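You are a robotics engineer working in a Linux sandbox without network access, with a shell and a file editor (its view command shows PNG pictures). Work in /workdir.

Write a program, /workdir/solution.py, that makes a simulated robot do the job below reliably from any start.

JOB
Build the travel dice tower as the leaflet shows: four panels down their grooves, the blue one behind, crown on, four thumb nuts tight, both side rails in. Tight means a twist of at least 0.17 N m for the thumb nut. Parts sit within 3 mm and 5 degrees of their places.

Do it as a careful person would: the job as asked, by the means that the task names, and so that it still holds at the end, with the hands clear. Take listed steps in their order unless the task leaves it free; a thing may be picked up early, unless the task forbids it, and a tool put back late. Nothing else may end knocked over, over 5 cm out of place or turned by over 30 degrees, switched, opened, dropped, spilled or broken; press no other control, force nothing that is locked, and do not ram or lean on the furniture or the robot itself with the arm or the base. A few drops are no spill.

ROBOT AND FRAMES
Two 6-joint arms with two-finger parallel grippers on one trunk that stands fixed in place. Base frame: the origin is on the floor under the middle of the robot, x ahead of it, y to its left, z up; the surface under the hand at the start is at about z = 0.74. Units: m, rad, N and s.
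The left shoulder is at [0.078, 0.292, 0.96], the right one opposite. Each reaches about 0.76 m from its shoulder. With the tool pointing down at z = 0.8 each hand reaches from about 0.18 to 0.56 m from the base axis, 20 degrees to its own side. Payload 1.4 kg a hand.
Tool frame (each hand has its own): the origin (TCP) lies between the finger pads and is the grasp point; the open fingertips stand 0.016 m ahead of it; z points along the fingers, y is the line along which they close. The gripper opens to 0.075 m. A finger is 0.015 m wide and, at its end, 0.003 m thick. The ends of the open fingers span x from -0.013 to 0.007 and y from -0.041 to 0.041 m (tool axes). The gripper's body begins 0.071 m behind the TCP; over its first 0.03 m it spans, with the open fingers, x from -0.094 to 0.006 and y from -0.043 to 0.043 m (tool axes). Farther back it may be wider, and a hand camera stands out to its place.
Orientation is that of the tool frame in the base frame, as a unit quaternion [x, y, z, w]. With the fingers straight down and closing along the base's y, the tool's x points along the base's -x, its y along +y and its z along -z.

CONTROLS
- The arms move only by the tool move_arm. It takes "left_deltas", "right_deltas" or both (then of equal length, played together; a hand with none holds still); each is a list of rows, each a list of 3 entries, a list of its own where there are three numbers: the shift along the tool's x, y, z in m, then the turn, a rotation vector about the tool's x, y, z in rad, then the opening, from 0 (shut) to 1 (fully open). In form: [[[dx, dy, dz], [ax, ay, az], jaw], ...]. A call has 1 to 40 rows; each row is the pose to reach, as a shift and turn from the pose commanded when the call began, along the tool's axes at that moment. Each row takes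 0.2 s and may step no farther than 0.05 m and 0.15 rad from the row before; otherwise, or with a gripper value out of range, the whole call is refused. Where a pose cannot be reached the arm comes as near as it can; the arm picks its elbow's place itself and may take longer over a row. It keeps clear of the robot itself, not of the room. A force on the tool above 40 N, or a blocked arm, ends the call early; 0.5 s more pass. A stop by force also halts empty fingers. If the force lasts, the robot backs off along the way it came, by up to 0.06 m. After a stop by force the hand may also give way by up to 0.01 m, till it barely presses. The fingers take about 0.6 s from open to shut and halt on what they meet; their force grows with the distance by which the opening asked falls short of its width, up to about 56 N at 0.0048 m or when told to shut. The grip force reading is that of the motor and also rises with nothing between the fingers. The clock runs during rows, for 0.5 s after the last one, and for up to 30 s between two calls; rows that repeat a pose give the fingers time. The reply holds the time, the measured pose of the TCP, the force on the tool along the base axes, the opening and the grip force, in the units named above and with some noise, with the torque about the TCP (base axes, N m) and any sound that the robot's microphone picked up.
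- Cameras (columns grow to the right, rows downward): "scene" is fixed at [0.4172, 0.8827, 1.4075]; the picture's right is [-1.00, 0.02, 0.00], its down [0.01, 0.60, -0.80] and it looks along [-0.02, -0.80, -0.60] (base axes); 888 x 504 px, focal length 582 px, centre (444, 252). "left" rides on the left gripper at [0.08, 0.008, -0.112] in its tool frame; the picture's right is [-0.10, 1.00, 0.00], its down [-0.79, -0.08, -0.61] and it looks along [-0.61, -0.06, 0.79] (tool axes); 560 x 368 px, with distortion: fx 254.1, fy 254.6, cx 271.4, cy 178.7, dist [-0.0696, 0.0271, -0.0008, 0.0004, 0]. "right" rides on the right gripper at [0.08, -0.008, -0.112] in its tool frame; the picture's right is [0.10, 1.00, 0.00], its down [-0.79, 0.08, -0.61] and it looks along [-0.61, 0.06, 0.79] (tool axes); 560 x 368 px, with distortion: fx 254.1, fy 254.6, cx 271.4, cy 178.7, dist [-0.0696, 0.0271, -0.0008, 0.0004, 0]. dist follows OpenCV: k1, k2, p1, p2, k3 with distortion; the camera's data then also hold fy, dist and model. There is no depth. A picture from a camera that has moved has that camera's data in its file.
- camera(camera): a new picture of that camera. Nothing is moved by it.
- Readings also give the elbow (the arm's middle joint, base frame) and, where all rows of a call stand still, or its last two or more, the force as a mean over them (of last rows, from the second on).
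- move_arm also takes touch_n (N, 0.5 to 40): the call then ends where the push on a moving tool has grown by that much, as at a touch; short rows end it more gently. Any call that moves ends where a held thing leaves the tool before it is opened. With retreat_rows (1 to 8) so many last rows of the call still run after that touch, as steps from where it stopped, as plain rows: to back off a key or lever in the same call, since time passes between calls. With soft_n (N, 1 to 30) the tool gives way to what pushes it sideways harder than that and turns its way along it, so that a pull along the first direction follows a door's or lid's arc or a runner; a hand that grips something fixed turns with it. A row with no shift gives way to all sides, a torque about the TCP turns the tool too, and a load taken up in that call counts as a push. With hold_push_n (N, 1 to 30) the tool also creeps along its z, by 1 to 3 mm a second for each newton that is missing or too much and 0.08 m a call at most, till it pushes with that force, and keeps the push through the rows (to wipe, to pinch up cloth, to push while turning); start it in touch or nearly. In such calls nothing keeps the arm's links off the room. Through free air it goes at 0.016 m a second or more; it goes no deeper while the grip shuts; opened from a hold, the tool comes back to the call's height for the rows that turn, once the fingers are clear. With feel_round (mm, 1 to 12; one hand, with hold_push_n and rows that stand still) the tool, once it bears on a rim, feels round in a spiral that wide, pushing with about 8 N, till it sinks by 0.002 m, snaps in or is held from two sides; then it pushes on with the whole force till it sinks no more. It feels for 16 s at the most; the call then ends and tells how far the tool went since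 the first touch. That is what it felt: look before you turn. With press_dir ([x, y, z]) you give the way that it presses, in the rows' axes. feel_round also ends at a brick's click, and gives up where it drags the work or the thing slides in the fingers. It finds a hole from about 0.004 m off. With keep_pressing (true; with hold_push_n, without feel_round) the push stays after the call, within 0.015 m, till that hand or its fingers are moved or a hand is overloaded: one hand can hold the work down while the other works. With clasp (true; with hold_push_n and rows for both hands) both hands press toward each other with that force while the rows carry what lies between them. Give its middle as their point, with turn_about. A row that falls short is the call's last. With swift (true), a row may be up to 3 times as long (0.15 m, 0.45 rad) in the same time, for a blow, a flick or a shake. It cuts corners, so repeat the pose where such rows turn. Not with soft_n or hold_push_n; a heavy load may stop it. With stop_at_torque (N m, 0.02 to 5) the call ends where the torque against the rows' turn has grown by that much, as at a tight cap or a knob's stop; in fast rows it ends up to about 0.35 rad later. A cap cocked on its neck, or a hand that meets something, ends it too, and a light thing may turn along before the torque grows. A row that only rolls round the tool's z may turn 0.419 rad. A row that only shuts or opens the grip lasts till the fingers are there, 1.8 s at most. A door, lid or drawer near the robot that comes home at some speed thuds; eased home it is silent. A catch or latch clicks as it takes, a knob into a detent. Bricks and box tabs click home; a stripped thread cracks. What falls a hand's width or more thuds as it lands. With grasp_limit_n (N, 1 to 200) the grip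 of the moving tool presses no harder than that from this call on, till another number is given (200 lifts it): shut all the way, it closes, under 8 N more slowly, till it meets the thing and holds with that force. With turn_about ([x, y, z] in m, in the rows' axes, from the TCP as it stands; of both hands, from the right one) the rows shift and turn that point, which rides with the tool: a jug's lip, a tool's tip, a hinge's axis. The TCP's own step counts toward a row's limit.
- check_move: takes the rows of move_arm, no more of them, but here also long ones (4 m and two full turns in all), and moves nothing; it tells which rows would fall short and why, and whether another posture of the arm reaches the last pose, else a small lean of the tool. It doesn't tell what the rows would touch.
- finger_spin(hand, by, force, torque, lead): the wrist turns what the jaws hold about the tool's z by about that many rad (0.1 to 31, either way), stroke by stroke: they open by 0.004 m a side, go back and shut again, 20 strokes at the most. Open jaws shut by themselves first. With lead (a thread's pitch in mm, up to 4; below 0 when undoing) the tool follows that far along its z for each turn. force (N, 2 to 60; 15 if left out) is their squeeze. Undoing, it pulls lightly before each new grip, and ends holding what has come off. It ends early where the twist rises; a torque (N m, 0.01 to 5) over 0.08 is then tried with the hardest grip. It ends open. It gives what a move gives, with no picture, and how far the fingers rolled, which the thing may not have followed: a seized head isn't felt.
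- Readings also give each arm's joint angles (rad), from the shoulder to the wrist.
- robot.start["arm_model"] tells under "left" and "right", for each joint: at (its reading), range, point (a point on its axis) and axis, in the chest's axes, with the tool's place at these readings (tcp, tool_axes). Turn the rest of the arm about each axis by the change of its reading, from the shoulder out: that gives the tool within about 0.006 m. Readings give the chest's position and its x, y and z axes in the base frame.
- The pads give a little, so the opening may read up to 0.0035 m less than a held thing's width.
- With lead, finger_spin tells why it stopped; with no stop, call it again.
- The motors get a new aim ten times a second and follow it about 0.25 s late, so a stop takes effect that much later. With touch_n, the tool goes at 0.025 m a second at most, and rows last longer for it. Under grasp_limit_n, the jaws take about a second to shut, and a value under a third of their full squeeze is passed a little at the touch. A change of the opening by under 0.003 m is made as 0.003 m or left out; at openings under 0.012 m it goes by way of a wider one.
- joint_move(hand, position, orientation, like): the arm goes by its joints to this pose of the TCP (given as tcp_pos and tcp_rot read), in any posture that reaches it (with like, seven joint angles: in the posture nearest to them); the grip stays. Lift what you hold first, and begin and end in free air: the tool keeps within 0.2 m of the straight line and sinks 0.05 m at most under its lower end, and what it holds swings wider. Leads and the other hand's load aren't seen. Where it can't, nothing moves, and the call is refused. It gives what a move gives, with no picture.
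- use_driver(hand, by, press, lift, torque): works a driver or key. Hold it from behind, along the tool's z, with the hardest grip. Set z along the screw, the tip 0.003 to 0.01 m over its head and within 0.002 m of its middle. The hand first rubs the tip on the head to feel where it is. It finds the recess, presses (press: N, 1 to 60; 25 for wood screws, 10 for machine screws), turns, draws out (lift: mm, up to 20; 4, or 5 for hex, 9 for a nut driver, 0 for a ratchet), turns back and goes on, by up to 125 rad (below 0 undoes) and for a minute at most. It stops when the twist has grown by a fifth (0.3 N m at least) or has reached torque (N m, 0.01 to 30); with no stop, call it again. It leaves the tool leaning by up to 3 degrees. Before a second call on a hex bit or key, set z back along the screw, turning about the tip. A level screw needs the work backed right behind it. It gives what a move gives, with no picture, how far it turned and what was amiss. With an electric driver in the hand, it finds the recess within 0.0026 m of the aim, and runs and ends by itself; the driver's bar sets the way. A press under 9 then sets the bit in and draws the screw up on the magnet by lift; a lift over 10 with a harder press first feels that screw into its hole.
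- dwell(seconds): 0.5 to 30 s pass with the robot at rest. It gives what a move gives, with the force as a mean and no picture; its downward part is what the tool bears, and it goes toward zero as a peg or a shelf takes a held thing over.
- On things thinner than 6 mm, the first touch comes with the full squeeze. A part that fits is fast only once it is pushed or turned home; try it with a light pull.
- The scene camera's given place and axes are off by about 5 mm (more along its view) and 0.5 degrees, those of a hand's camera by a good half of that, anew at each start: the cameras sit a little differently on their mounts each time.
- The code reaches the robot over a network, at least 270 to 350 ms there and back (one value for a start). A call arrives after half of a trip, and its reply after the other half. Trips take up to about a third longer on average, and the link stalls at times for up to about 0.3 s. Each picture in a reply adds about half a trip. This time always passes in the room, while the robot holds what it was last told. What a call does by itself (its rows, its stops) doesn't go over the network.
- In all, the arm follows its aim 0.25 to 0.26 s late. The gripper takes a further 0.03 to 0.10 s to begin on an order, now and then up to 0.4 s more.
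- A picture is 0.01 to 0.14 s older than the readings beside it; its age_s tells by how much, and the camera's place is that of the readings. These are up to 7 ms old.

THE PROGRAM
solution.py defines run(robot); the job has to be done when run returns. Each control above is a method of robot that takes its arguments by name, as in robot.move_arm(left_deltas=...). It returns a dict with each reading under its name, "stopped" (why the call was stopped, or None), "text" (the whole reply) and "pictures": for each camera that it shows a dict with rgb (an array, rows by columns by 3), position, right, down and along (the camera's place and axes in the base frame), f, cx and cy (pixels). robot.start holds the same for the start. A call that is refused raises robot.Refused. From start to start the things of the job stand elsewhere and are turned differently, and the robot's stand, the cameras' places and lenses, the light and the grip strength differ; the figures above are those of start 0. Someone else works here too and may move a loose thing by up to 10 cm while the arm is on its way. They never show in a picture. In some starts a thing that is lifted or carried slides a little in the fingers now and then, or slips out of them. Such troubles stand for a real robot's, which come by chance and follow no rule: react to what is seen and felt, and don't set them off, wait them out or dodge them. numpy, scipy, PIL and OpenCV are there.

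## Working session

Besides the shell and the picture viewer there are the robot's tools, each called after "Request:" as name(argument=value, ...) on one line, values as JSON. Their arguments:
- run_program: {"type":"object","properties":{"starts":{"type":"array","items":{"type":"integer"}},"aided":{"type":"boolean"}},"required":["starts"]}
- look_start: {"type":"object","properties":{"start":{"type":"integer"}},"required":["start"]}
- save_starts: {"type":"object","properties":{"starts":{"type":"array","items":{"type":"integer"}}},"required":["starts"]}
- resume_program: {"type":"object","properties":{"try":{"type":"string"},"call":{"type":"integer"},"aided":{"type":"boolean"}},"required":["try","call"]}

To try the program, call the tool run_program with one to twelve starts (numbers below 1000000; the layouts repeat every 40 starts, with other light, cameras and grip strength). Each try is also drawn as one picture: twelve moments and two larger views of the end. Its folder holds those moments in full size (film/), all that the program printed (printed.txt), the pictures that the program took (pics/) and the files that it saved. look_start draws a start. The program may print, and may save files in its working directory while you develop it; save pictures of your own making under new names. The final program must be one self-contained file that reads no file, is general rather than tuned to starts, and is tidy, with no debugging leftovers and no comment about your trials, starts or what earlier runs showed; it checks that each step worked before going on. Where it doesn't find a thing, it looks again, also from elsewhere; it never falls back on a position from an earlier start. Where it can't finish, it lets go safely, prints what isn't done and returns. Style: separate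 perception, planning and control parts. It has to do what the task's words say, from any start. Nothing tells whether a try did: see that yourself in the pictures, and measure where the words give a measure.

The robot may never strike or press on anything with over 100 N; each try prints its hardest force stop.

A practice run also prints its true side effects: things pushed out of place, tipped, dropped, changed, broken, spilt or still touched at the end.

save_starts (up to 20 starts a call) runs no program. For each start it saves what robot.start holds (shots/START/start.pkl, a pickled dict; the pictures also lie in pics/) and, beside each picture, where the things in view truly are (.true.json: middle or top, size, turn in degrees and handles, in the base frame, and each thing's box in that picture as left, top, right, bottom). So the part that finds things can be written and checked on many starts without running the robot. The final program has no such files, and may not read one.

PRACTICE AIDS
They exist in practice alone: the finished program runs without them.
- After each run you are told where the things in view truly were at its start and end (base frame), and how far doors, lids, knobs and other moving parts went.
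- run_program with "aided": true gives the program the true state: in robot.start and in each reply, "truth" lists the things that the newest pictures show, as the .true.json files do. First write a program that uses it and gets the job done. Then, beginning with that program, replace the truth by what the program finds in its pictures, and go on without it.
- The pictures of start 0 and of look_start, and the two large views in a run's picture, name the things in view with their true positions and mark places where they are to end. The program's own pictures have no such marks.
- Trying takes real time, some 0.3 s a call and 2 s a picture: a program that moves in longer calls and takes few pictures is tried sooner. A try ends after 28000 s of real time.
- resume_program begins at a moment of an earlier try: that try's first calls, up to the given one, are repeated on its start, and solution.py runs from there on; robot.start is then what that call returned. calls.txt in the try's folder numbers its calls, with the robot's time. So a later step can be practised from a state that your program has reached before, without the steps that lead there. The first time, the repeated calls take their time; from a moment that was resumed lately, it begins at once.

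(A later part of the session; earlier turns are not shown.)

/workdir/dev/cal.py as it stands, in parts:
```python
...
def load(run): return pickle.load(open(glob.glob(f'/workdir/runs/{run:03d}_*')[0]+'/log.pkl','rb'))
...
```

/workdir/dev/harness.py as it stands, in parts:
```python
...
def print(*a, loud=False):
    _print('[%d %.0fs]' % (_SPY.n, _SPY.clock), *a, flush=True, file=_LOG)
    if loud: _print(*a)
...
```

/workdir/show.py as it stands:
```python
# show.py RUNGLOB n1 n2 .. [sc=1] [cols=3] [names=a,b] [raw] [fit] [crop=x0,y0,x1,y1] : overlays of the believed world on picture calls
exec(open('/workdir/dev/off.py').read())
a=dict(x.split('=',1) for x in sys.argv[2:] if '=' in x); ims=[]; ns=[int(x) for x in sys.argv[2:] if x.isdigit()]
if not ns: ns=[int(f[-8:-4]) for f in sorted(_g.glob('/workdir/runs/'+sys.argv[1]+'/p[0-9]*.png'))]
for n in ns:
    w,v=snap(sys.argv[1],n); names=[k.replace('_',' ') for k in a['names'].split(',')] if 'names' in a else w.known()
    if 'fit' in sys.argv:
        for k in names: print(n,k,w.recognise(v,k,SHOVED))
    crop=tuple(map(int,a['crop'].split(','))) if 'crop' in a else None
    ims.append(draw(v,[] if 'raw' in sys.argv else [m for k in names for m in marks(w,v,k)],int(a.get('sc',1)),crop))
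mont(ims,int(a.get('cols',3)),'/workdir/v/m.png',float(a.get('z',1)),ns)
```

Request:
run_program(starts=[53,58,61,62,63,64,67,69,72,74,76,77], aided=true)

```text
start 53: the program ran to its end; ended at 1548 s after 646 calls; force stops 0; side effects: none; picture: runs/031_start53/film.png
truly, at the start (base frame, m): tower frame middle [0.452, 0.087, 0.827], turned 21.0 degrees; short yellow panel middle [0.392, 0.39, 0.798], turned -78.0 degrees; clear panel middle [0.44, 0.281, 0.815], turned -78.0 degrees; blue panel middle [0.5, 0.412, 0.815], turned -78.0 degrees; tall red panel middle [0.498, 0.293, 0.814], turned -78.0 degrees; square crown middle [0.522, -0.173, 0.752], turned -90.0 degrees; side rail middle [0.43, -0.288, 0.761], turned -90.0 degrees; side rail middle [0.43, -0.162, 0.761], turned -90.0 degrees; thumb nut middle [0.561, -0.272, 0.753], turned -90.0 degrees; thumb nut middle [0.561, -0.328, 0.753], turned -90.0 degrees; thumb nut middle [0.512, -0.284, 0.753], turned -31.0 degrees; thumb nut middle [0.503, -0.328, 0.753], turned -90.0 degrees; panel stand middle [0.458, 0.344, 0.753], turned -78.0 degrees; fittings tray middle [0.5, -0.225, 0.746], turned -90.0 degrees
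truly, at the end (base frame, m): tower frame middle [0.372, 0.05, 0.827], turned -80.0 degrees; short yellow panel middle [0.366, 0.084, 0.841], turned -170.0 degrees; clear panel middle [0.319, 0.097, 0.825], turned -80.0 degrees; blue panel middle [0.407, 0.112, 0.825], turned 100.0 degrees; tall red panel middle [0.359, 0.125, 0.825], turned 10.0 degrees; square crown middle [0.363, 0.104, 0.899], turned -80.0 degrees; side rail middle [0.425, 0.006, 0.766], turned -80.0 degrees; side rail middle [0.336, -0.009, 0.766], turned -81.0 degrees; thumb nut middle [0.399, 0.157, 0.912], turned -77.0 degrees; thumb nut middle [0.414, 0.068, 0.912], turned -115.0 degrees; thumb nut middle [0.311, 0.142, 0.912], turned 72.0 degrees; thumb nut middle [0.326, 0.053, 0.912], turned -137.0 degrees; panel stand middle [0.458, 0.344, 0.753], turned -78.0 degrees; fittings tray middle [0.5, -0.225, 0.746], turned -90.0 degrees
fit the crown: the crown did not go in
ALL DONE

start 58: the program ran to its end; ended at 1555 s after 640 calls; force stops 0; side effects: none; picture: runs/031_start58/film.png
truly, at the start (base frame, m): tower frame middle [0.378, -0.038, 0.827], turned -141.0 degrees; short yellow panel middle [0.307, 0.282, 0.798], turned -83.0 degrees; clear panel middle [0.346, 0.17, 0.815], turned -83.0 degrees; blue panel middle [0.416, 0.296, 0.815], turned -83.0 degrees; tall red panel middle [0.405, 0.177, 0.814], turned -83.0 degrees; square crown middle [0.422, -0.273, 0.752], turned -90.0 degrees; side rail middle [0.33, -0.388, 0.761], turned -90.0 degrees; side rail middle [0.33, -0.262, 0.761], turned -90.0 degrees; thumb nut middle [0.461, -0.372, 0.753], turned -90.0 degrees; thumb nut middle [0.461, -0.428, 0.753], turned -90.0 degrees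; thumb nut middle [0.403, -0.372, 0.753], turned -90.0 degrees; thumb nut middle [0.412, -0.445, 0.753], turned -29.0 degrees; fittings tray middle [0.4, -0.325, 0.746], turned -90.0 degrees; panel stand middle [0.369, 0.231, 0.753], turned -83.0 degrees; red t-shirt middle [0.594, 0.526, 0.79], its own corners (two of the hem, then the upper outer ends) [[0.551, 0.428, 0.746], [0.569, 0.46, 0.745], [0.634, 0.43, 0.774], [0.619, 0.43, 0.748]], the middle of its top edge [0.616, 0.584, 0.823], 12% lying open; washing basket middle [0.6, 0.53, 0.782], turned 180.0 degrees
truly, at the end (base frame, m): tower frame middle [0.309, -0.038, 0.827], turned -97.0 degrees; short yellow panel middle [0.313, -0.004, 0.841], turned 173.0 degrees; blue panel middle [0.36, 0.011, 0.825], turned -97.0 degrees; tall red panel middle [0.317, 0.037, 0.825], turned -7.0 degrees; square crown middle [0.316, 0.016, 0.899], turned 173.0 degrees; side rail middle [0.347, -0.096, 0.766], turned 83.0 degrees; side rail middle [0.258, -0.084, 0.766], turned -97.0 degrees; thumb nut middle [0.265, -0.023, 0.912], turned -36.0 degrees; thumb nut middle [0.276, 0.066, 0.912], turned -26.0 degrees; thumb nut middle [0.354, -0.034, 0.912], turned 173.0 degrees; thumb nut middle [0.365, 0.056, 0.912], turned 118.0 degrees; fittings tray middle [0.4, -0.325, 0.746], turned -90.0 degrees; panel stand middle [0.369, 0.231, 0.753], turned -83.0 degrees; red t-shirt middle [0.594, 0.526, 0.79], its own corners (two of the hem, then the upper outer ends) [[0.551, 0.428, 0.746], [0.569, 0.46, 0.745], [0.634, 0.43, 0.774], [0.619, 0.43, 0.748]], the middle of its top edge [0.616, 0.584, 0.823], 12% lying open; washing basket middle [0.6, 0.53, 0.782], turned 180.0 degrees
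fit the nut 1: the fingers missed the nut 1
fit the nut 3: the nut 3 is not where it was
ALL DONE

start 61: the program ran to its end; ended at 3268 s after 1082 calls; force stops 0; side effects: tower window on the floor; tower nut on the floor; picture: runs/031_start61/film.png
truly, at the start (base frame, m): tower frame middle [0.393, 0.057, 0.827], turned -17.0 degrees; short yellow panel middle [0.366, 0.378, 0.798], turned -78.0 degrees; clear panel middle [0.414, 0.27, 0.815], turned -78.0 degrees; blue panel middle [0.474, 0.4, 0.815], turned -78.0 degrees; tall red panel middle [0.473, 0.282, 0.814], turned -78.0 degrees; square crown middle [0.465, -0.171, 0.752], turned -78.0 degrees; side rail middle [0.399, -0.302, 0.761], turned -78.0 degrees; side rail middle [0.373, -0.179, 0.761], turned -78.0 degrees; thumb nut middle [0.524, -0.259, 0.753], turned -78.0 degrees; thumb nut middle [0.536, -0.314, 0.753], turned -78.0 degrees; thumb nut middle [0.467, -0.272, 0.753], turned -78.0 degrees; thumb nut middle [0.479, -0.326, 0.753], turned -78.0 degrees; fittings tray middle [0.455, -0.226, 0.746], turned -78.0 degrees; panel stand middle [0.432, 0.332, 0.753], turned -78.0 degrees
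truly, at the end (base frame, m): tower frame middle [0.353, 0.074, 0.827], turned -17.0 degrees; short yellow panel middle [0.321, 0.084, 0.841], turned -107.0 degrees; clear panel middle [0.279, -0.203, 0.002], turned -137.0 degrees; blue panel middle [0.314, 0.133, 0.825], turned 163.0 degrees; tall red panel middle [0.281, 0.097, 0.825], turned 73.0 degrees; square crown middle [0.301, 0.09, 0.899], turned -107.0 degrees; side rail middle [0.4, -0.303, 0.761], turned -78.0 degrees; side rail middle [0.373, -0.179, 0.761], turned -78.0 degrees; thumb nut middle [0.357, 0.12, 0.912], turned -116.0 degrees; thumb nut middle [0.331, 0.034, 0.918], turned -157.0 degrees; thumb nut middle [0.271, 0.146, 0.912], turned -22.0 degrees; panel stand middle [0.432, 0.332, 0.753], turned -78.0 degrees; fittings tray middle [0.455, -0.227, 0.746], turned -78.0 degrees
fit the nut 2: the right hand does not get to its place
fit the nut 3: the right hand does not get to its place
fit the nut 3: the right hand does not get to its place
fit the nut 3: the right hand does not get to its place
fit the nut 3: the right hand does not get to its place
tighten the nut 1: the fingers missed the nut 1
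tighten the nut 1: not found: nut 1
tighten the nut 3: the fingers missed the nut 3
tighten the nut 3: not found: nut 3
tighten the nut 3: not found: nut 3
tighten the nut 3: the fallen nut 3 cannot be stood up
tighten the nut 3: not found: nut 3
tighten the nut 3: the nut 3 cannot be seen well enough over the frame
tighten the nut 3: the left hand does not get to its place
NOT DONE tighten the nut 3
clear the hands: the left arm fell short

start 62: the program ran to its end; ended at 1467 s after 610 calls; force stops 0; side effects: none; picture: runs/031_start62/film.png
truly, at the start (base frame, m): tower frame middle [0.343, 0.068, 0.827], turned -44.0 degrees; short yellow panel middle [0.332, 0.396, 0.798], turned -85.0 degrees; clear panel middle [0.367, 0.283, 0.815], turned -85.0 degrees; blue panel middle [0.442, 0.406, 0.815], turned -85.0 degrees; tall red panel middle [0.426, 0.288, 0.814], turned -85.0 degrees; square crown middle [0.418, -0.178, 0.752], turned -92.0 degrees; side rail middle [0.322, -0.289, 0.761], turned -92.0 degrees; side rail middle [0.327, -0.163, 0.761], turned -92.0 degrees; thumb nut middle [0.463, -0.262, 0.753], turned -1.0 degrees; thumb nut middle [0.451, -0.334, 0.753], turned -92.0 degrees; thumb nut middle [0.396, -0.276, 0.753], turned -92.0 degrees; thumb nut middle [0.393, -0.332, 0.753], turned -92.0 degrees; fittings tray middle [0.394, -0.229, 0.746], turned -92.0 degrees; panel stand middle [0.392, 0.343, 0.753], turned -85.0 degrees; travel tower leaflet middle [0.674, -0.171, 0.873], turned -102.0 degrees
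truly, at the end (base frame, m): tower frame middle [0.276, 0.055, 0.827], turned -92.0 degrees; short yellow panel middle [0.277, 0.089, 0.841], turned 178.0 degrees; clear panel middle [0.233, 0.111, 0.825], turned -92.0 degrees; blue panel middle [0.323, 0.109, 0.825], turned 88.0 degrees; tall red panel middle [0.278, 0.131, 0.825], turned -2.0 degrees; square crown middle [0.278, 0.111, 0.899], turned -2.0 degrees; side rail middle [0.23, 0.005, 0.766], turned -92.0 degrees; side rail middle [0.32, 0.002, 0.766], turned -92.0 degrees; thumb nut middle [0.324, 0.154, 0.912], turned -32.0 degrees; thumb nut middle [0.234, 0.156, 0.912], turned 38.0 degrees; thumb nut middle [0.321, 0.064, 0.912], turned -122.0 degrees; thumb nut middle [0.231, 0.066, 0.912], turned -117.0 degrees; panel stand middle [0.392, 0.343, 0.753], turned -85.0 degrees; fittings tray middle [0.394, -0.229, 0.746], turned -92.0 degrees; red t-shirt middle [0.594, 0.627, 0.79], its own corners (two of the hem, then the upper outer ends) [[0.551, 0.528, 0.746], [0.569, 0.56, 0.745], [0.634, 0.53, 0.774], [0.619, 0.53, 0.748]], the middle of its top edge [0.616, 0.685, 0.823], 12% lying open
fit the nut 1: the nut 1 is not where it was
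ALL DONE

start 63: the program ran to its end; ended at 1544 s after 642 calls; force stops 0; side effects: none; picture: runs/031_start63/film.png
truly, at the start (base frame, m): tower frame middle [0.427, -0.007, 0.827], turned 148.0 degrees; short yellow panel middle [0.363, 0.311, 0.798], turned -91.0 degrees; clear panel middle [0.386, 0.194, 0.815], turned -91.0 degrees; blue panel middle [0.473, 0.309, 0.815], turned -91.0 degrees; tall red panel middle [0.446, 0.193, 0.814], turned -91.0 degrees; square crown middle [0.476, -0.283, 0.752], turned -87.0 degrees; side rail middle [0.384, -0.388, 0.761], turned -88.0 degrees; side rail middle [0.381, -0.262, 0.761], turned -88.0 degrees; thumb nut middle [0.515, -0.368, 0.753], turned -88.0 degrees; thumb nut middle [0.516, -0.424, 0.753], turned -88.0 degrees; thumb nut middle [0.457, -0.37, 0.753], turned -88.0 degrees; thumb nut middle [0.458, -0.426, 0.753], turned -88.0 degrees; fittings tray middle [0.452, -0.323, 0.746], turned -88.0 degrees; panel stand middle [0.417, 0.252, 0.753], turned -91.0 degrees; travel tower leaflet middle [0.721, -0.268, 0.873], turned -83.0 degrees; red t-shirt middle [0.644, 0.526, 0.79], its own corners (two of the hem, then the upper outer ends) [[0.601, 0.428, 0.746], [0.619, 0.46, 0.745], [0.684, 0.43, 0.774], [0.669, 0.43, 0.748]], the middle of its top edge [0.666, 0.584, 0.823], 12% lying open
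truly, at the end (base frame, m): tower frame middle [0.312, -0.045, 0.827], turned -91.0 degrees; short yellow panel middle [0.313, -0.011, 0.841], turned 179.0 degrees; blue panel middle [0.358, 0.009, 0.825], turned 89.0 degrees; tall red panel middle [0.314, 0.031, 0.825], turned -1.0 degrees; square crown middle [0.313, 0.01, 0.899], turned 179.0 degrees; side rail middle [0.357, -0.098, 0.766], turned 89.0 degrees; side rail middle [0.266, -0.096, 0.766], turned -91.0 degrees; thumb nut middle [0.357, -0.035, 0.912], turned -180.0 degrees; thumb nut middle [0.269, 0.056, 0.912], turned -129.0 degrees; thumb nut middle [0.359, 0.055, 0.912], turned -115.0 degrees; thumb nut middle [0.267, -0.034, 0.912], turned -151.0 degrees; fittings tray middle [0.452, -0.323, 0.746], turned -88.0 degrees; panel stand middle [0.417, 0.252, 0.753], turned -91.0 degrees; red t-shirt middle [0.644, 0.526, 0.79], its own corners (two of the hem, then the upper outer ends) [[0.601, 0.428, 0.746], [0.619, 0.46, 0.745], [0.684, 0.43, 0.774], [0.669, 0.43, 0.748]], the middle of its top edge [0.666, 0.584, 0.823], 12% lying open
ALL DONE

start 64: the program ran to its end; ended at 1511 s after 624 calls; force stops 0; side effects: none; picture: runs/031_start64/film.png
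truly, at the start (base frame, m): tower frame middle [0.368, 0.077, 0.827], turned -72.0 degrees; short yellow panel middle [0.335, 0.408, 0.798], turned -90.0 degrees; clear panel middle [0.36, 0.292, 0.815], turned -90.0 degrees; blue panel middle [0.445, 0.408, 0.815], turned -90.0 degrees; tall red panel middle [0.419, 0.292, 0.814], turned -90.0 degrees; square crown middle [0.416, -0.175, 0.752], turned -94.0 degrees; side rail middle [0.316, -0.282, 0.761], turned -94.0 degrees; side rail middle [0.325, -0.157, 0.761], turned -94.0 degrees; thumb nut middle [0.448, -0.276, 0.753], turned -94.0 degrees; thumb nut middle [0.444, -0.332, 0.753], turned -94.0 degrees; thumb nut middle [0.402, -0.263, 0.753], turned -121.0 degrees; thumb nut middle [0.386, -0.328, 0.753], turned -94.0 degrees; fittings tray middle [0.39, -0.225, 0.746], turned -94.0 degrees; panel stand middle [0.39, 0.35, 0.753], turned -90.0 degrees; travel tower leaflet middle [0.684, -0.158, 0.873], turned -100.0 degrees
truly, at the end (base frame, m): tower frame middle [0.281, 0.066, 0.827], turned -90.0 degrees; short yellow panel middle [0.282, 0.1, 0.841], turned -180.0 degrees; clear panel middle [0.237, 0.121, 0.825], turned -90.0 degrees; blue panel middle [0.327, 0.121, 0.825], turned 90.0 degrees; tall red panel middle [0.282, 0.142, 0.825], turned 0.0 degrees; square crown middle [0.282, 0.122, 0.899], turned -180.0 degrees; side rail middle [0.327, 0.014, 0.766], turned -90.0 degrees; side rail middle [0.237, 0.014, 0.766], turned -90.0 degrees; thumb nut middle [0.326, 0.166, 0.912], turned -94.0 degrees; thumb nut middle [0.236, 0.166, 0.912], turned -61.0 degrees; thumb nut middle [0.236, 0.076, 0.912], turned -141.0 degrees; thumb nut middle [0.326, 0.076, 0.912], turned -126.0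 degrees; panel stand middle [0.39, 0.35, 0.753], turned -90.0 degrees; fittings tray middle [0.39, -0.225, 0.746], turned -94.0 degrees; red t-shirt middle [0.594, 0.627, 0.79], its own corners (two of the hem, then the upper outer ends) [[0.551, 0.528, 0.746], [0.569, 0.56, 0.745], [0.634, 0.53, 0.774], [0.619, 0.53, 0.748]], the middle of its top edge [0.616, 0.685, 0.823], 12% lying open
ALL DONE

start 67: the program ran to its end; ended at 1613 s after 657 calls; force stops 0; side effects: none; picture: runs/031_start67/film.png
truly, at the start (base frame, m): tower frame middle [0.483, 0.084, 0.827], turned -76.0 degrees; short yellow panel middle [0.347, 0.408, 0.798], turned -89.0 degrees; clear panel middle [0.373, 0.293, 0.815], turned -89.0 degrees; blue panel middle [0.457, 0.409, 0.815], turned -89.0 degrees; tall red panel middle [0.433, 0.293, 0.814], turned -89.0 degrees; square crown middle [0.478, -0.16, 0.752], turned -88.0 degrees; side rail middle [0.39, -0.278, 0.761], turned -88.0 degrees; side rail middle [0.385, -0.152, 0.761], turned -88.0 degrees; thumb nut middle [0.52, -0.257, 0.753], turned -88.0 degrees; thumb nut middle [0.538, -0.324, 0.753], turned -122.0 degrees; thumb nut middle [0.462, -0.259, 0.753], turned -88.0 degrees; thumb nut middle [0.464, -0.315, 0.753], turned -88.0 degrees; panel stand middle [0.403, 0.351, 0.753], turned -89.0 degrees; fittings tray middle [0.458, -0.212, 0.746], turned -88.0 degrees
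truly, at the end (base frame, m): tower frame middle [0.299, 0.064, 0.827], turned -90.0 degrees; short yellow panel middle [0.298, 0.098, 0.841], turned 180.0 degrees; clear panel middle [0.254, 0.119, 0.825], turned -90.0 degrees; blue panel middle [0.344, 0.119, 0.825], turned 90.0 degrees; tall red panel middle [0.299, 0.139, 0.825], turned 0.0 degrees; square crown middle [0.3, 0.119, 0.899], turned 180.0 degrees; side rail middle [0.344, 0.011, 0.766], turned -90.0 degrees; side rail middle [0.254, 0.012, 0.766], turned -90.0 degrees; thumb nut middle [0.344, 0.164, 0.912], turned -115.0 degrees; thumb nut middle [0.344, 0.074, 0.912], turned -30.0 degrees; thumb nut middle [0.254, 0.164, 0.912], turned -55.0 degrees; thumb nut middle [0.254, 0.074, 0.912], turned -55.0 degrees; panel stand middle [0.403, 0.351, 0.753], turned -89.0 degrees; fittings tray middle [0.458, -0.212, 0.746], turned -88.0 degrees
fit the nut 1: the nut 1 is not where it was
fit the nut 3: the nut 3 is not where it was
fit the nut 3: the nut 3 is not where it was
ALL DONE

start 69: the program ran to its end; ended at 1727 s after 697 calls; force stops 0; side effects: none; picture: runs/031_start69/film.png
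truly, at the start (base frame, m): tower frame middle [0.408, 0.075, 0.827], turned 129.0 degrees; short yellow panel middle [0.385, 0.408, 0.798], turned -90.0 degrees; clear panel middle [0.41, 0.292, 0.815], turned -90.0 degrees; blue panel middle [0.495, 0.408, 0.815], turned -90.0 degrees; tall red panel middle [0.469, 0.292, 0.814], turned -90.0 degrees; square crown middle [0.479, -0.17, 0.752], turned -91.0 degrees; side rail middle [0.385, -0.283, 0.761], turned -91.0 degrees; side rail middle [0.387, -0.157, 0.761], turned -91.0 degrees; thumb nut middle [0.516, -0.269, 0.753], turned -91.0 degrees; thumb nut middle [0.528, -0.312, 0.753], turned -166.0 degrees; thumb nut middle [0.458, -0.268, 0.753], turned -91.0 degrees; thumb nut middle [0.457, -0.324, 0.753], turned -91.0 degrees; panel stand middle [0.44, 0.35, 0.753], turned -90.0 degrees; fittings tray middle [0.456, -0.221, 0.746], turned -91.0 degrees
truly, at the end (base frame, m): tower frame middle [0.299, 0.06, 0.827], turned -90.0 degrees; short yellow panel middle [0.298, 0.094, 0.841], turned -180.0 degrees; clear panel middle [0.254, 0.115, 0.825], turned 90.0 degrees; blue panel middle [0.344, 0.114, 0.825], turned 90.0 degrees; tall red panel middle [0.299, 0.136, 0.825], turned 0.0 degrees; square crown middle [0.298, 0.114, 0.899], turned -180.0 degrees; side rail middle [0.385, -0.283, 0.761], turned -91.0 degrees; side rail middle [0.244, 0.007, 0.763], turned -90.0 degrees; thumb nut middle [0.254, 0.16, 0.912], turned -119.0 degrees; thumb nut middle [0.344, 0.07, 0.912], turned 132.0 degrees; thumb nut middle [0.344, 0.16, 0.912], turned -118.0 degrees; thumb nut middle [0.254, 0.07, 0.912], turned -158.0 degrees; panel stand middle [0.44, 0.35, 0.753], turned -90.0 degrees; fittings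 tray middle [0.456, -0.221, 0.746], turned -91.0 degrees
fit the rail 1: the rail 1 is not seen in its place
fit the rail 1: the rail 1 is out of reach
fit the rail 1: the rail 1 is out of reach
fit the rail 1: the rail 1 is out of reach
fit the rail 1: the rail 1 is out of reach
fit the rail 1: the rail 1 is out of reach
fit the rail 1: the rail 1 is out of reach
NOT DONE fit the rail 1

start 72: the program ran to its end; ended at 1519 s after 613 calls; force stops 0; side effects: none; picture: runs/031_start72/film.png
truly, at the start (base frame, m): tower frame middle [0.464, 0.041, 0.827], turned 135.0 degrees; short yellow panel middle [0.417, 0.365, 0.798], turned -90.0 degrees; clear panel middle [0.443, 0.249, 0.815], turned -90.0 degrees; blue panel middle [0.527, 0.365, 0.815], turned -90.0 degrees; tall red panel middle [0.503, 0.249, 0.814], turned -90.0 degrees; square crown middle [0.536, -0.212, 0.752], turned -95.0 degrees; side rail middle [0.435, -0.318, 0.761], turned -95.0 degrees; side rail middle [0.446, -0.193, 0.761], turned -95.0 degrees; thumb nut middle [0.566, -0.314, 0.753], turned -95.0 degrees; thumb nut middle [0.562, -0.37, 0.753], turned -95.0 degrees; thumb nut middle [0.509, -0.309, 0.753], turned -95.0 degrees; thumb nut middle [0.504, -0.365, 0.753], turned -95.0 degrees; panel stand middle [0.473, 0.307, 0.753], turned -90.0 degrees; fittings tray middle [0.51, -0.262, 0.746], turned -95.0 degrees
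truly, at the end (base frame, m): tower frame middle [0.36, 0.02, 0.827], turned -82.0 degrees; short yellow panel middle [0.355, 0.054, 0.841], turned -172.0 degrees; clear panel middle [0.308, 0.068, 0.825], turned -82.0 degrees; blue panel middle [0.397, 0.08, 0.825], turned 98.0 degrees; tall red panel middle [0.35, 0.095, 0.825], turned 8.0 degrees; square crown middle [0.352, 0.073, 0.899], turned -82.0 degrees; side rail middle [0.323, -0.038, 0.766], turned -82.0 degrees; side rail middle [0.412, -0.026, 0.766], turned -82.0 degrees; thumb nut middle [0.314, 0.024, 0.912], turned -114.0 degrees; thumb nut middle [0.403, 0.036, 0.912], turned -117.0 degrees; thumb nut middle [0.302, 0.113, 0.912], turned -145.0 degrees; thumb nut middle [0.391, 0.125, 0.912], turned -26.0 degrees; panel stand middle [0.473, 0.307, 0.753], turned -90.0 degrees; fittings tray middle [0.51, -0.262, 0.746], turned -95.0 degrees
ALL DONE

start 74: the program ran to its end; ended at 1607 s after 718 calls; force stops 0; side effects: none; picture: runs/031_start74/film.png
truly, at the start (base frame, m): tower frame middle [0.474, 0.053, 0.827], turned -172.0 degrees; short yellow panel middle [0.415, 0.38, 0.798], turned -82.0 degrees; clear panel middle [0.455, 0.268, 0.815], turned -82.0 degrees; blue panel middle [0.524, 0.395, 0.815], turned -82.0 degrees; tall red panel middle [0.514, 0.277, 0.814], turned -82.0 degrees; square crown middle [0.518, -0.179, 0.752], turned -86.0 degrees; side rail middle [0.435, -0.301, 0.761], turned -86.0 degrees; side rail middle [0.426, -0.175, 0.761], turned -86.0 degrees; thumb nut middle [0.564, -0.275, 0.753], turned -86.0 degrees; thumb nut middle [0.567, -0.349, 0.753], turned 133.0 degrees; thumb nut middle [0.507, -0.279, 0.753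], turned -86.0 degrees; thumb nut middle [0.511, -0.335, 0.753], turned -86.0 degrees; panel stand middle [0.477, 0.33, 0.753], turned -82.0 degrees; fittings tray middle [0.5, -0.233, 0.746], turned -86.0 degrees
truly, at the end (base frame, m): tower frame middle [0.383, 0.05, 0.827], turned -99.0 degrees; short yellow panel middle [0.388, 0.084, 0.841], turned 171.0 degrees; clear panel middle [0.347, 0.112, 0.825], turned -99.0 degrees; blue panel middle [0.436, 0.098, 0.825], turned 81.0 degrees; tall red panel middle [0.395, 0.125, 0.825], turned -9.0 degrees; square crown middle [0.391, 0.104, 0.899], turned -98.0 degrees; side rail middle [0.33, 0.005, 0.766], turned 81.0 degrees; side rail middle [0.42, -0.008, 0.766], turned -99.0 degrees; thumb nut middle [0.429, 0.053, 0.912], turned -104.0 degrees; thumb nut middle [0.442, 0.142, 0.912], turned -84.0 degrees; thumb nut middle [0.353, 0.156, 0.912], turned -125.0 degrees; thumb nut middle [0.34, 0.067, 0.912], turned -124.0 degrees; panel stand middle [0.477, 0.33, 0.753], turned -82.0 degrees; fittings tray middle [0.5, -0.233, 0.746], turned -86.0 degrees
fit the rail 2: the rail 2 is not where it was
ALL DONE

start 76: the program ran to its end; ended at 1536 s after 647 calls; force stops 0; side effects: none; picture: runs/031_start76/film.png
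truly, at the start (base frame, m): tower frame middle [0.517, 0.03, 0.827], turned -174.0 degrees; short yellow panel middle [0.42, 0.333, 0.798], turned -82.0 degrees; clear panel middle [0.461, 0.222, 0.815], turned -82.0 degrees; blue panel middle [0.529, 0.349, 0.815], turned -82.0 degrees; tall red panel middle [0.52, 0.23, 0.814], turned -82.0 degrees; square crown middle [0.517, -0.226, 0.752], turned -89.0 degrees; side rail middle [0.428, -0.343, 0.761], turned -89.0 degrees; side rail middle [0.425, -0.217, 0.761], turned -89.0 degrees; thumb nut middle [0.559, -0.324, 0.753], turned -89.0 degrees; thumb nut middle [0.56, -0.38, 0.753], turned -89.0 degrees; thumb nut middle [0.501, -0.325, 0.753], turned -89.0 degrees; thumb nut middle [0.49, -0.395, 0.753], turned -57.0 degrees; panel stand middle [0.482, 0.284, 0.753], turned -82.0 degrees; fittings tray middle [0.497, -0.278, 0.746], turned -89.0 degrees
truly, at the end (base frame, m): tower frame middle [0.37, 0.006, 0.827], turned -98.0 degrees; short yellow panel middle [0.375, 0.039, 0.841], turned 172.0 degrees; clear panel middle [0.334, 0.066, 0.825], turned -98.0 degrees; blue panel middle [0.422, 0.054, 0.825], turned -99.0 degrees; tall red panel middle [0.381, 0.081, 0.825], turned -8.0 degrees; square crown middle [0.379, 0.06, 0.899], turned -98.0 degrees; side rail middle [0.407, -0.052, 0.766], turned 81.0 degrees; side rail middle [0.318, -0.039, 0.766], turned -99.0 degrees; thumb nut middle [0.416, 0.009, 0.912], turned -114.0 degrees; thumb nut middle [0.327, 0.022, 0.912], turned -155.0 degrees; panel stand middle [0.482, 0.284, 0.753], turned -82.0 degrees; fittings tray middle [0.497, -0.278, 0.746], turned -89.0 degrees
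ALL DONE

start 77: the program ran to its end; ended at 1440 s after 617 calls; force stops 0; side effects: none; picture: runs/031_start77/film.png
truly, at the start (base frame, m): tower frame middle [0.414, -0.018, 0.827], turned -11.0 degrees; short yellow panel middle [0.284, 0.339, 0.798], turned -85.0 degrees; clear panel middle [0.318, 0.225, 0.815], turned -85.0 degrees; blue panel middle [0.394, 0.348, 0.815], turned -85.0 degrees; tall red panel middle [0.378, 0.23, 0.814], turned -85.0 degrees; square crown middle [0.419, -0.229, 0.752], turned -93.0 degrees; side rail middle [0.313, -0.35, 0.761], turned 80.0 degrees; side rail middle [0.328, -0.213, 0.761], turned -93.0 degrees; thumb nut middle [0.453, -0.329, 0.753], turned -93.0 degrees; thumb nut middle [0.451, -0.385, 0.753], turned -93.0 degrees; thumb nut middle [0.395, -0.327, 0.753], turned -93.0 degrees; thumb nut middle [0.393, -0.383, 0.753], turned -93.0 degrees; fittings tray middle [0.395, -0.28, 0.746], turned -93.0 degrees; panel stand middle [0.344, 0.286, 0.753], turned -85.0 degrees; travel tower leaflet middle [0.686, -0.243, 0.873], turned -83.0 degrees; red t-shirt middle [0.594, 0.576, 0.79], its own corners (two of the hem, then the upper outer ends) [[0.551, 0.478, 0.746], [0.569, 0.51, 0.745], [0.634, 0.48, 0.774], [0.619, 0.48, 0.748]], the middle of its top edge [0.616, 0.634, 0.823], 12% lying open
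truly, at the end (base frame, m): tower frame middle [0.323, 0.007, 0.827], turned -80.0 degrees; short yellow panel middle [0.317, 0.04, 0.841], turned -170.0 degrees; clear panel middle [0.269, 0.052, 0.825], turned -80.0 degrees; blue panel middle [0.358, 0.068, 0.825], turned -80.0 degrees; tall red panel middle [0.31, 0.081, 0.825], turned 10.0 degrees; square crown middle [0.313, 0.061, 0.899], turned 100.0 degrees; side rail middle [0.288, -0.053, 0.766], turned -80.0 degrees; side rail middle [0.377, -0.037, 0.766], turned -80.0 degrees; thumb nut middle [0.277, 0.008, 0.912], turned -170.0 degrees; thumb nut middle [0.35, 0.113, 0.912], turned -114.0 degrees; thumb nut middle [0.261, 0.097, 0.912], turned -113.0 degrees; thumb nut middle [0.366, 0.025, 0.912], turned -113.0 degrees; panel stand middle [0.342, 0.286, 0.753], turned -85.0 degrees; fittings tray middle [0.395, -0.28, 0.746], turned -93.0 degrees; red t-shirt middle [0.594, 0.576, 0.79], its own corners (two of the hem, then the upper outer ends) [[0.551, 0.478, 0.746], [0.569, 0.51, 0.745], [0.634, 0.48, 0.774], [0.619, 0.48, 0.748]], the middle of its top edge [0.616, 0.634, 0.823], 12% lying open; washing basket middle [0.6, 0.58, 0.782], turned 180.0 degrees
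ALL DONE
```

```bash
cd /workdir; cat dev/lg.py | head -30; grep -n "=====" runs/031_start61/log.txt | cut -c1-80
```

```text
# lg.py RUNGLOB from to [all]: compact log with the truth of loose/odd nuts
import sys,re,glob,pickle
r=glob.glob('/workdir/runs/'+sys.argv[1])[0]; L={e['n']:e for e in pickle.load(open(r+'/calls.pkl','rb'))}
for l in open(r+'/log.txt'):
    m=re.match(r'\[(\d+) \d+s\] *(.*)',l)
    if not m or not int(sys.argv[2])<=int(m[1])<=int(sys.argv[3]): continue
    t=m[2]
    if 'all' not in sys.argv and re.match(r'see . (crown|frame|tray|stand)|#.*stops so far[^,]*, the hardest at \d+ N.\]$',t): continue
    if 'noscan' in sys.argv and t.startswith('scan'): continue
    t=re.sub(r' \d\.\ds$','',t); t=re.sub(r'(\d\.\d\d)\d+',r'\1',t); t=re.sub(r' +',' ',t)
    if t.startswith(('postures','gripped nut')) or ': ' in t:
        t+='  TRUE '+' '.join('%s/%d'%(x['centre'],x['tilt']) for k in (int(m[1]),) for x in L[k]['r'].get('truth') or [] if 'nut' in x['name'] and (x['tilt']>5))
    print(m[1],t[:190])
1:[0 0s] ===== learn the cameras
2:[0 0s] ===== find the kit
31:[27 104s] ===== set the frame
48:[44 146s] ===== fit the yellow
73:[71 211s] ===== fit the red
99:[99 271s] ===== fit the blue
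125:[129 343s] ===== fit the clear
159:[163 425s] ===== fit the crown
184:[189 480s] ===== fit the nut 1
265:[282 709s] ===== fit the nut 2
339:[349 862s] ===== fit the nut 3
484:[478 1173s] ===== fit the nut 4
514:[506 1232s] ===== tighten the nut 1
852:[709 1931s] ===== tighten the nut 2
902:[777 2085s] ===== tighten the nut 3
```

View /workdir/runs/031_start61/film.png

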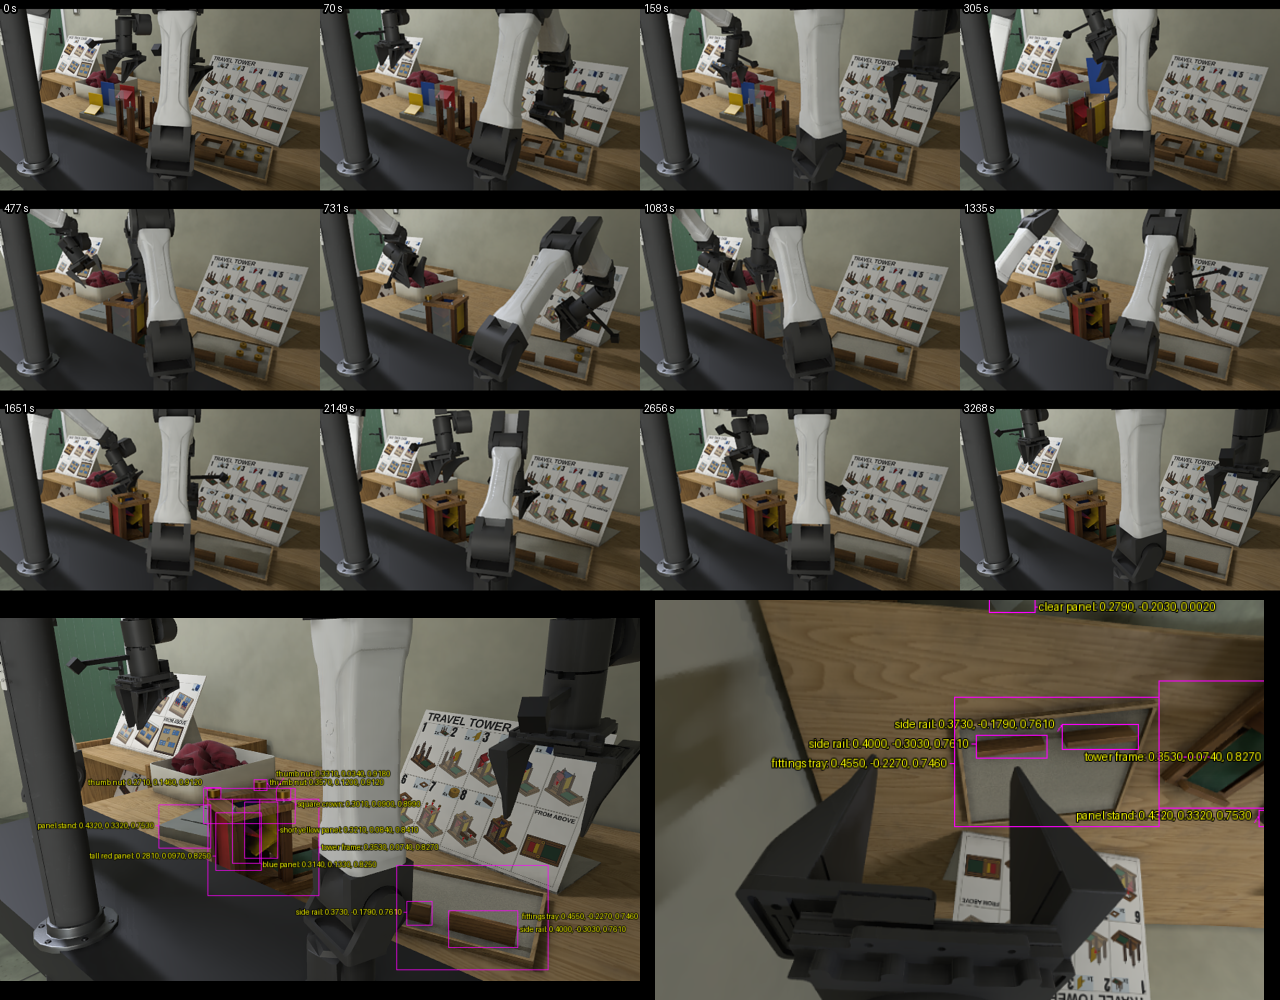

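```bash
cd /workdir && cat > dev/tk.py <<'E'
# tk.py RUNGLOB NAME [from to]: changes of one thing's truth (exact name start), at most 25 lines
import sys,glob,pickle,numpy as np
r=glob.glob('/workdir/runs/'+sys.argv[1])[0]; a,b=(map(int,sys.argv[3:5]) if len(sys.argv)>4 else (0,9999)); out=[]; last=None
for e in pickle.load(open(r+'/calls.pkl','rb')):
    if not a<=e['n']<=b: continue
    xs=[x for x in e['r'].get('truth') or [] if x['name'].startswith(sys.argv[2])]
    if not xs: continue
    s=' | '.join('%s t%s y%s'%(x['centre'],x.get('tilt'),x.get('turn',x.get('yaw'))) for x in xs)
    if s!=last: out.append('%d %s'%(e['n'],s)); last=s
print('\n'.join(out if len(out)<=30 else out[:20]+['...']+out[-10:]))
E
python dev/tk.py 031_start61 "clear" 129 1100; python dev/lg.py 031_start61 129 163 | cut -c1-170; python dev/lg.py 031_start61 27 44 | cut -c1-170
```

```text
129 [0.414, 0.27, 0.815] t0 y-78.0
136 [0.414, 0.269, 0.815] t0 y-78.0
137 [0.413, 0.269, 0.834] t0 y-79.0
139 [0.413, 0.269, 0.835] t1 y-79.0
140 [0.243, 0.07, 0.96] t5 y-89.0
141 [0.242, 0.07, 0.96] t5 y-89.0
147 [0.265, 0.074, 0.967] t6 y-88.0
150 [0.264, 0.077, 0.953] t5 y-88.0
151 [0.264, 0.076, 0.952] t5 y-88.0
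152 [0.264, 0.079, 0.952] t6 y-89.0
153 [0.262, 0.08, 0.953] t7 y-85.0
154 [0.265, 0.082, 0.952] t6 y-87.0
155 [0.268, 0.076, 0.941] t1 y-82.0
156 [0.268, 0.074, 0.89] t0 y-82.0
157 [0.269, 0.073, 0.841] t0 y-82.0
158 [0.269, 0.073, 0.825] t0 y-82.0
160 [0.269, 0.072, 0.825] t0 y-82.0
207 [0.268, 0.072, 0.825] t0 y-82.0
208 [0.267, 0.07, 0.825] t0 y-81.0
256 [0.267, 0.07, 0.825] t0 y-82.0
...
620 [0.272, -0.025, 0.764] t109 y-27.0
622 [0.267, -0.032, 0.752] t98 y-22.0
640 [0.267, -0.034, 0.753] t98 y-21.0
641 [0.267, -0.034, 0.752] t98 y-22.0
653 [0.267, -0.034, 0.752] t98 y-21.0
694 [0.267, -0.035, 0.752] t98 y-21.0
725 [0.267, -0.035, 0.752] t97 y-21.0
1030 [0.266, -0.035, 0.752] t97 y-21.0
1031 [0.259, -0.044, 0.761] t106 y-17.0
1033 [0.279, -0.203, 0.002] t90 y-137.0
129 see r blue True (0.80 n49 c0.9 s6) moved 1.4 0.1
129 seated [ 0.00 0.00 0.00 -0.00 0.00 -3.13] 0.11 0.00
129 ===== fit the clear
131 see l clear True (0.61 n147 c1.0 s1) moved 0.4 0.4
136 gripped clear 0.00 [ 0.00 -0.00 0.00 0.00 0.00 -0. ]
138 see l clear True (0.58 n139 c1.0 s1) moved 1.4 0.6
142 see l clear True (0.75 n139 c1.0 s4) moved 0.5 0.2
143 see r clear True (0.79 n129 c1.0 s2) moved 1.9 0.4
143 watch [33.93 22.34 8.02 0.08 0.16 -0.01] doubt 1.64
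145 see l clear True (0.67 n139 c1.0 s2) moved 0.1 0.1
146 see r clear True (0.84 n95 c1.0 s39) moved 5.7 1.0
146 watch [29.09 23.44 4.59 0.09 0.16 -0.01] doubt 0.73
148 see l clear True (0.63 n140 c1.0 s4) moved 0.1 0.0
149 see r clear True (0.73 n109 c1.0 s2) moved 0.4 0.0
149 watch [27.43 0.71 11.11 0.10 0.15 0.00] doubt 0.60
152 steer [38.5 -2. -4. 0.1 0.16] -> [34.35 -2.02 -4.71 0.10 0.16 0.00] [1.3, -1.1, 0.0]
153 steer [43.5 0. -4. 0.1 0.08] -> [35.4 1.38 -4.49 0.12 0.09 0.00] [0.4, -4.1, 1.8]
154 steer [43.5 0. -4. 0.1 0.08] -> [37.50 -2.80 -4.36 0.11 0.12 0.00] [-0.8, -1.0, -1.7]
155 TRUE MOVE tower frame [ 0.32 0.03 0.82 -0.07 0.00] -> [ 0.33 0.04 0.82 -0.07 0. ]
155 steer [ 40. 0. -16. 0. 0.] -> [ 36.42 -2.00 -12.51 0.01 0.03 0.01] [-1.6, 1.1, -1.4]
156 steer [ 39.5 0. -67.51] -> [ 36.22 -1.95 -63.14 0.00 0.02 0.00] [0.5, -0.2, 1.2]
157 steer [ 39.5 0. -118.14] -> [ 34.95 -1.23 -112.68 0.01 0.02 0.00] [0.0, -0.4, 2.1]
158 steer [ 39.5 0. -139.5] -> [ 34.42 -1.76 -128.64 0.01 0.02 0.01] [-2.3, -1.7, 8.6]
159 steer [ 39.5 0. -139.5] -> [ 34.50 -1.88 -128.84 0.01 0.02 0.01] [-2.0, 0.3, 6.2]
162 see l clear False (0.70 n106 c1.0 s51) moved 0.0 0.0
163 see r clear True (0.49 n45 c1.0 s2) moved 1.3 0.2
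163 seated [-0.00 0.00 0.00 0.00 -0.00 -3.14] 0.82 0.00
163 ===== fit the crown
27 ===== set the frame
33 gripped frame 0.01 [ 0.00 -0.00 -0.00 0.00 0.00 0.00]
34 lift [ 0.00 0.00 0.00 -0.00 0.00 0.00] [-0.00 0.00 -0.00 0.00 -0.00 -0.00] [-2.1, 1.7, -4.7]
35 TRUE MOVE tower frame [ 0.39 0.05 0.82 -0.01 0. ] -> [ 0.39 0.05 0.82 -0.01 0. ]
35 lift [-0.00 -0.00 0.00 0.00 0.00 0.00] [ 0.00 0.00 -0.01 -0.00 -0.00 -0.00] [-1.6, 2.3, -5.0]
36 TRUE MOVE tower frame [ 0.39 0.05 0.82 -0.01 0. ] -> [ 0.39 0.05 0.82 -0.01 0. ]
36 lift [ 0. -0.00 0.00 0.00 0.00 0.00] [ 0.00 0.00 -0.02 -0.00 -0.01 -0.00] [4.3, -3.2, -5.5]
37 TRUE MOVE tower frame [ 0.39 0.05 0.82 -0.01 0. ] -> [ 0.39 0.05 0.83 -0.01 0. ]
37 lift [ 0.00 0.00 -0.00 0.00 0.00 0.00] [ 0.00 0.00 -0.02 -0.00 -0.01 -0.00] [0.0, 0.3, -6.3]
38 TRUE MOVE tower frame [ 0.39 0.05 0.83 -0.01 0. ] -> [ 0.32 0.03 0.83 -0.07 0.00]
38 carried [-0.00 -0.01 0.01 -0.04 -0.00 0.00]
39 TRUE MOVE tower frame [ 0.32 0.03 0.83 -0.07 0.00] -> [ 0.32 0.03 0.83 -0.07 0. ]
40 TRUE MOVE tower frame [ 0.32 0.03 0.83 -0.07 0. ] -> [ 0.32 0.03 0.82 -0.07 0.00]
40 down [ 0.00 -0.00 0.00 -0.00 -0.00 -0.00]
44 ===== fit the yellow
```

```bash
cd /workdir && python dev/tk.py 031_start61 "tower frame" 129 640; python dev/tk.py 031_start61 "clear" 256 620; python dev/tk.py 031_start61 "blue" 129 170
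```

```text
129 [0.325, 0.034, 0.827] t0 y-79.0
154 [0.327, 0.035, 0.827] t0 y-78.0
155 [0.334, 0.04, 0.827] t0 y-72.0
208 [0.333, 0.039, 0.827] t0 y-71.0
256 [0.332, 0.039, 0.827] t0 y-71.0
277 [0.332, 0.038, 0.827] t0 y-71.0
318 [0.435, 0.081, 0.827] t0 y-9.0
320 [0.435, 0.083, 0.827] t0 y-8.0
321 [0.435, 0.085, 0.827] t0 y-7.0
322 [0.434, 0.085, 0.827] t0 y-7.0
359 [0.431, 0.087, 0.827] t0 y-8.0
369 [0.426, 0.091, 0.827] t0 y-11.0
370 [0.426, 0.092, 0.827] t0 y-11.0
375 [0.416, 0.101, 0.827] t0 y-15.0
432 [0.415, 0.101, 0.827] t0 y-15.0
433 [0.406, 0.101, 0.827] t0 y-18.0
434 [0.404, 0.1, 0.827] t0 y-19.0
439 [0.392, 0.095, 0.827] t0 y-24.0
441 [0.391, 0.095, 0.827] t0 y-24.0
448 [0.389, 0.095, 0.827] t0 y-25.0
451 [0.386, 0.09, 0.831] t3 y-25.0
452 [0.384, 0.086, 0.834] t6 y-25.0
453 [0.382, 0.083, 0.827] t0 y-20.0
473 [0.379, 0.08, 0.828] t1 y-18.0
475 [0.379, 0.079, 0.827] t0 y-18.0
501 [0.378, 0.078, 0.827] t0 y-19.0
620 [0.369, 0.077, 0.837] t5 y-17.0
622 [0.359, 0.077, 0.827] t0 y-17.0
639 [0.359, 0.078, 0.827] t0 y-16.0
640 [0.358, 0.076, 0.829] t1 y-16.0
256 [0.267, 0.07, 0.825] t0 y-82.0
275 [0.266, 0.07, 0.825] t0 y-82.0
277 [0.266, 0.069, 0.825] t0 y-81.0
318 [0.376, 0.038, 0.825] t0 y-20.0
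319 [0.376, 0.038, 0.825] t0 y-19.0
320 [0.377, 0.039, 0.825] t0 y-19.0
321 [0.377, 0.04, 0.825] t0 y-18.0
322 [0.377, 0.039, 0.825] t0 y-17.0
359 [0.373, 0.042, 0.825] t0 y-18.0
369 [0.367, 0.049, 0.825] t0 y-21.0
370 [0.366, 0.049, 0.825] t0 y-21.0
374 [0.366, 0.05, 0.825] t0 y-21.0
375 [0.353, 0.063, 0.825] t0 y-25.0
382 [0.353, 0.064, 0.825] t0 y-26.0
433 [0.342, 0.067, 0.825] t0 y-28.0
434 [0.339, 0.067, 0.825] t0 y-29.0
439 [0.324, 0.068, 0.825] t0 y-34.0
441 [0.324, 0.068, 0.825] t0 y-35.0
443 [0.323, 0.068, 0.825] t0 y-35.0
447 [0.323, 0.069, 0.825] t0 y-35.0
448 [0.321, 0.069, 0.825] t0 y-36.0
451 [0.318, 0.064, 0.826] t4 y-36.0
452 [0.316, 0.061, 0.826] t6 y-36.0
453 [0.277, -0.017, 0.752] t98 y-31.0
462 [0.279, -0.018, 0.752] t97 y-32.0
463 [0.28, -0.019, 0.752] t98 y-32.0
473 [0.279, -0.019, 0.754] t100 y-31.0
474 [0.278, -0.019, 0.753] t99 y-31.0
620 [0.272, -0.025, 0.764] t109 y-27.0
129 [0.359, 0.096, 0.825] t0 y101.0
154 [0.359, 0.098, 0.825] t0 y102.0
155 [0.36, 0.106, 0.825] t0 y108.0
```

```bash
cd /workdir && python show.py 031_start61 149 162 163 sc=2 cols=2 2>&1 | tail -3; sed -n '/^class Entry/,/^def /p' src/60_planning.py; grep -n "OVER_GROOVE" src/60_planning.py
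```

```text
class Entry:
    """A way for a part into its seat. Its poses are told by the corner of its foot that leads.

    That corner lies `reach` mm from the middle toward `side`, `across` mm toward `out` and `height` mm
    over the mouth. The other corner is raised by `tilt` and swung toward `out` by `yaw`.
    """

    def __init__(self, name, seat, side=1, out=1):
        self.name, self.seat, self.side, self.out = name, seat, side, out
        self.half, mouth = {'panel': (PANEL_HALF, POST_TOP), 'rail': (RAIL_HALF, BASE_TOP)}.get(kind_of(name), (0, STUD_TOP))
        self.depth = mouth - seat[2, 3] / MM

    def pose(self, reach, across, height, tilt=0.0, yaw=0.0, roll=0.0):
        """The part's pose in the frame."""
        return (self.seat @ shift(self.side * reach * MM, self.out * across * MM, (self.depth + height) * MM)
                @ turn('z', -self.side * self.out * yaw) @ turn('y', self.side * tilt) @ turn('x', -self.out * roll)
                @ shift(-self.side * self.half * MM))

    def values(self, T):
        """What `pose` takes to give this pose."""
        T = inv(self.seat) @ T
        x, y, z = apply(T, (self.side * self.half * MM, 0, 0)) / MM
        return np.array([self.side * x, self.out * y, z - self.depth, -self.side * math.asin(T[2, 0]),
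                         -self.side * self.out * yaw_of(T), -self.out * math.atan2(T[2, 1], T[2, 2])])

    def hover(self):
        """Where the part is measured before it goes in."""
        return self.pose(*{'panel': BESIDE_GROOVE, 'rail': OVER_SLOT}.get(kind_of(self.name), OVER_STUD))

    def passes(self):
        """The poses that take most reach and room."""
        more = {'panel': [OVER_GROOVE, (44, 0, 0, 0.1)], 'rail': [(50, 0, -4, 0.08)],
                'nut': [(0, 0, 0, 0, FIRST_TURN / 2), (0, 0, 0, 0, FIRST_TURN)]}.get(kind_of(self.name), [])
        return [self.seat, self.hover()] + [self.pose(*values) for values in more]


BESIDE_GROOVE, OVER_GROOVE = (30, 22, 9, 0.1, 0.16), (31, -2, 9, 0.1, 0.16)
OVER_SLOT, OVER_STUD, FIRST_TURN, STROKE_STEP = (46, 0, 32, 0.08), (0, 0, 12), 1.2, 0.14


def ends_of(name):
268:        more = {'panel': [OVER_GROOVE, (44, 0, 0, 0.1)], 'rail': [(50, 0, -4, 0.08)],
273:BESIDE_GROOVE, OVER_GROOVE = (30, 22, 9, 0.1, 0.16), (31, -2, 9, 0.1, 0.16)
```

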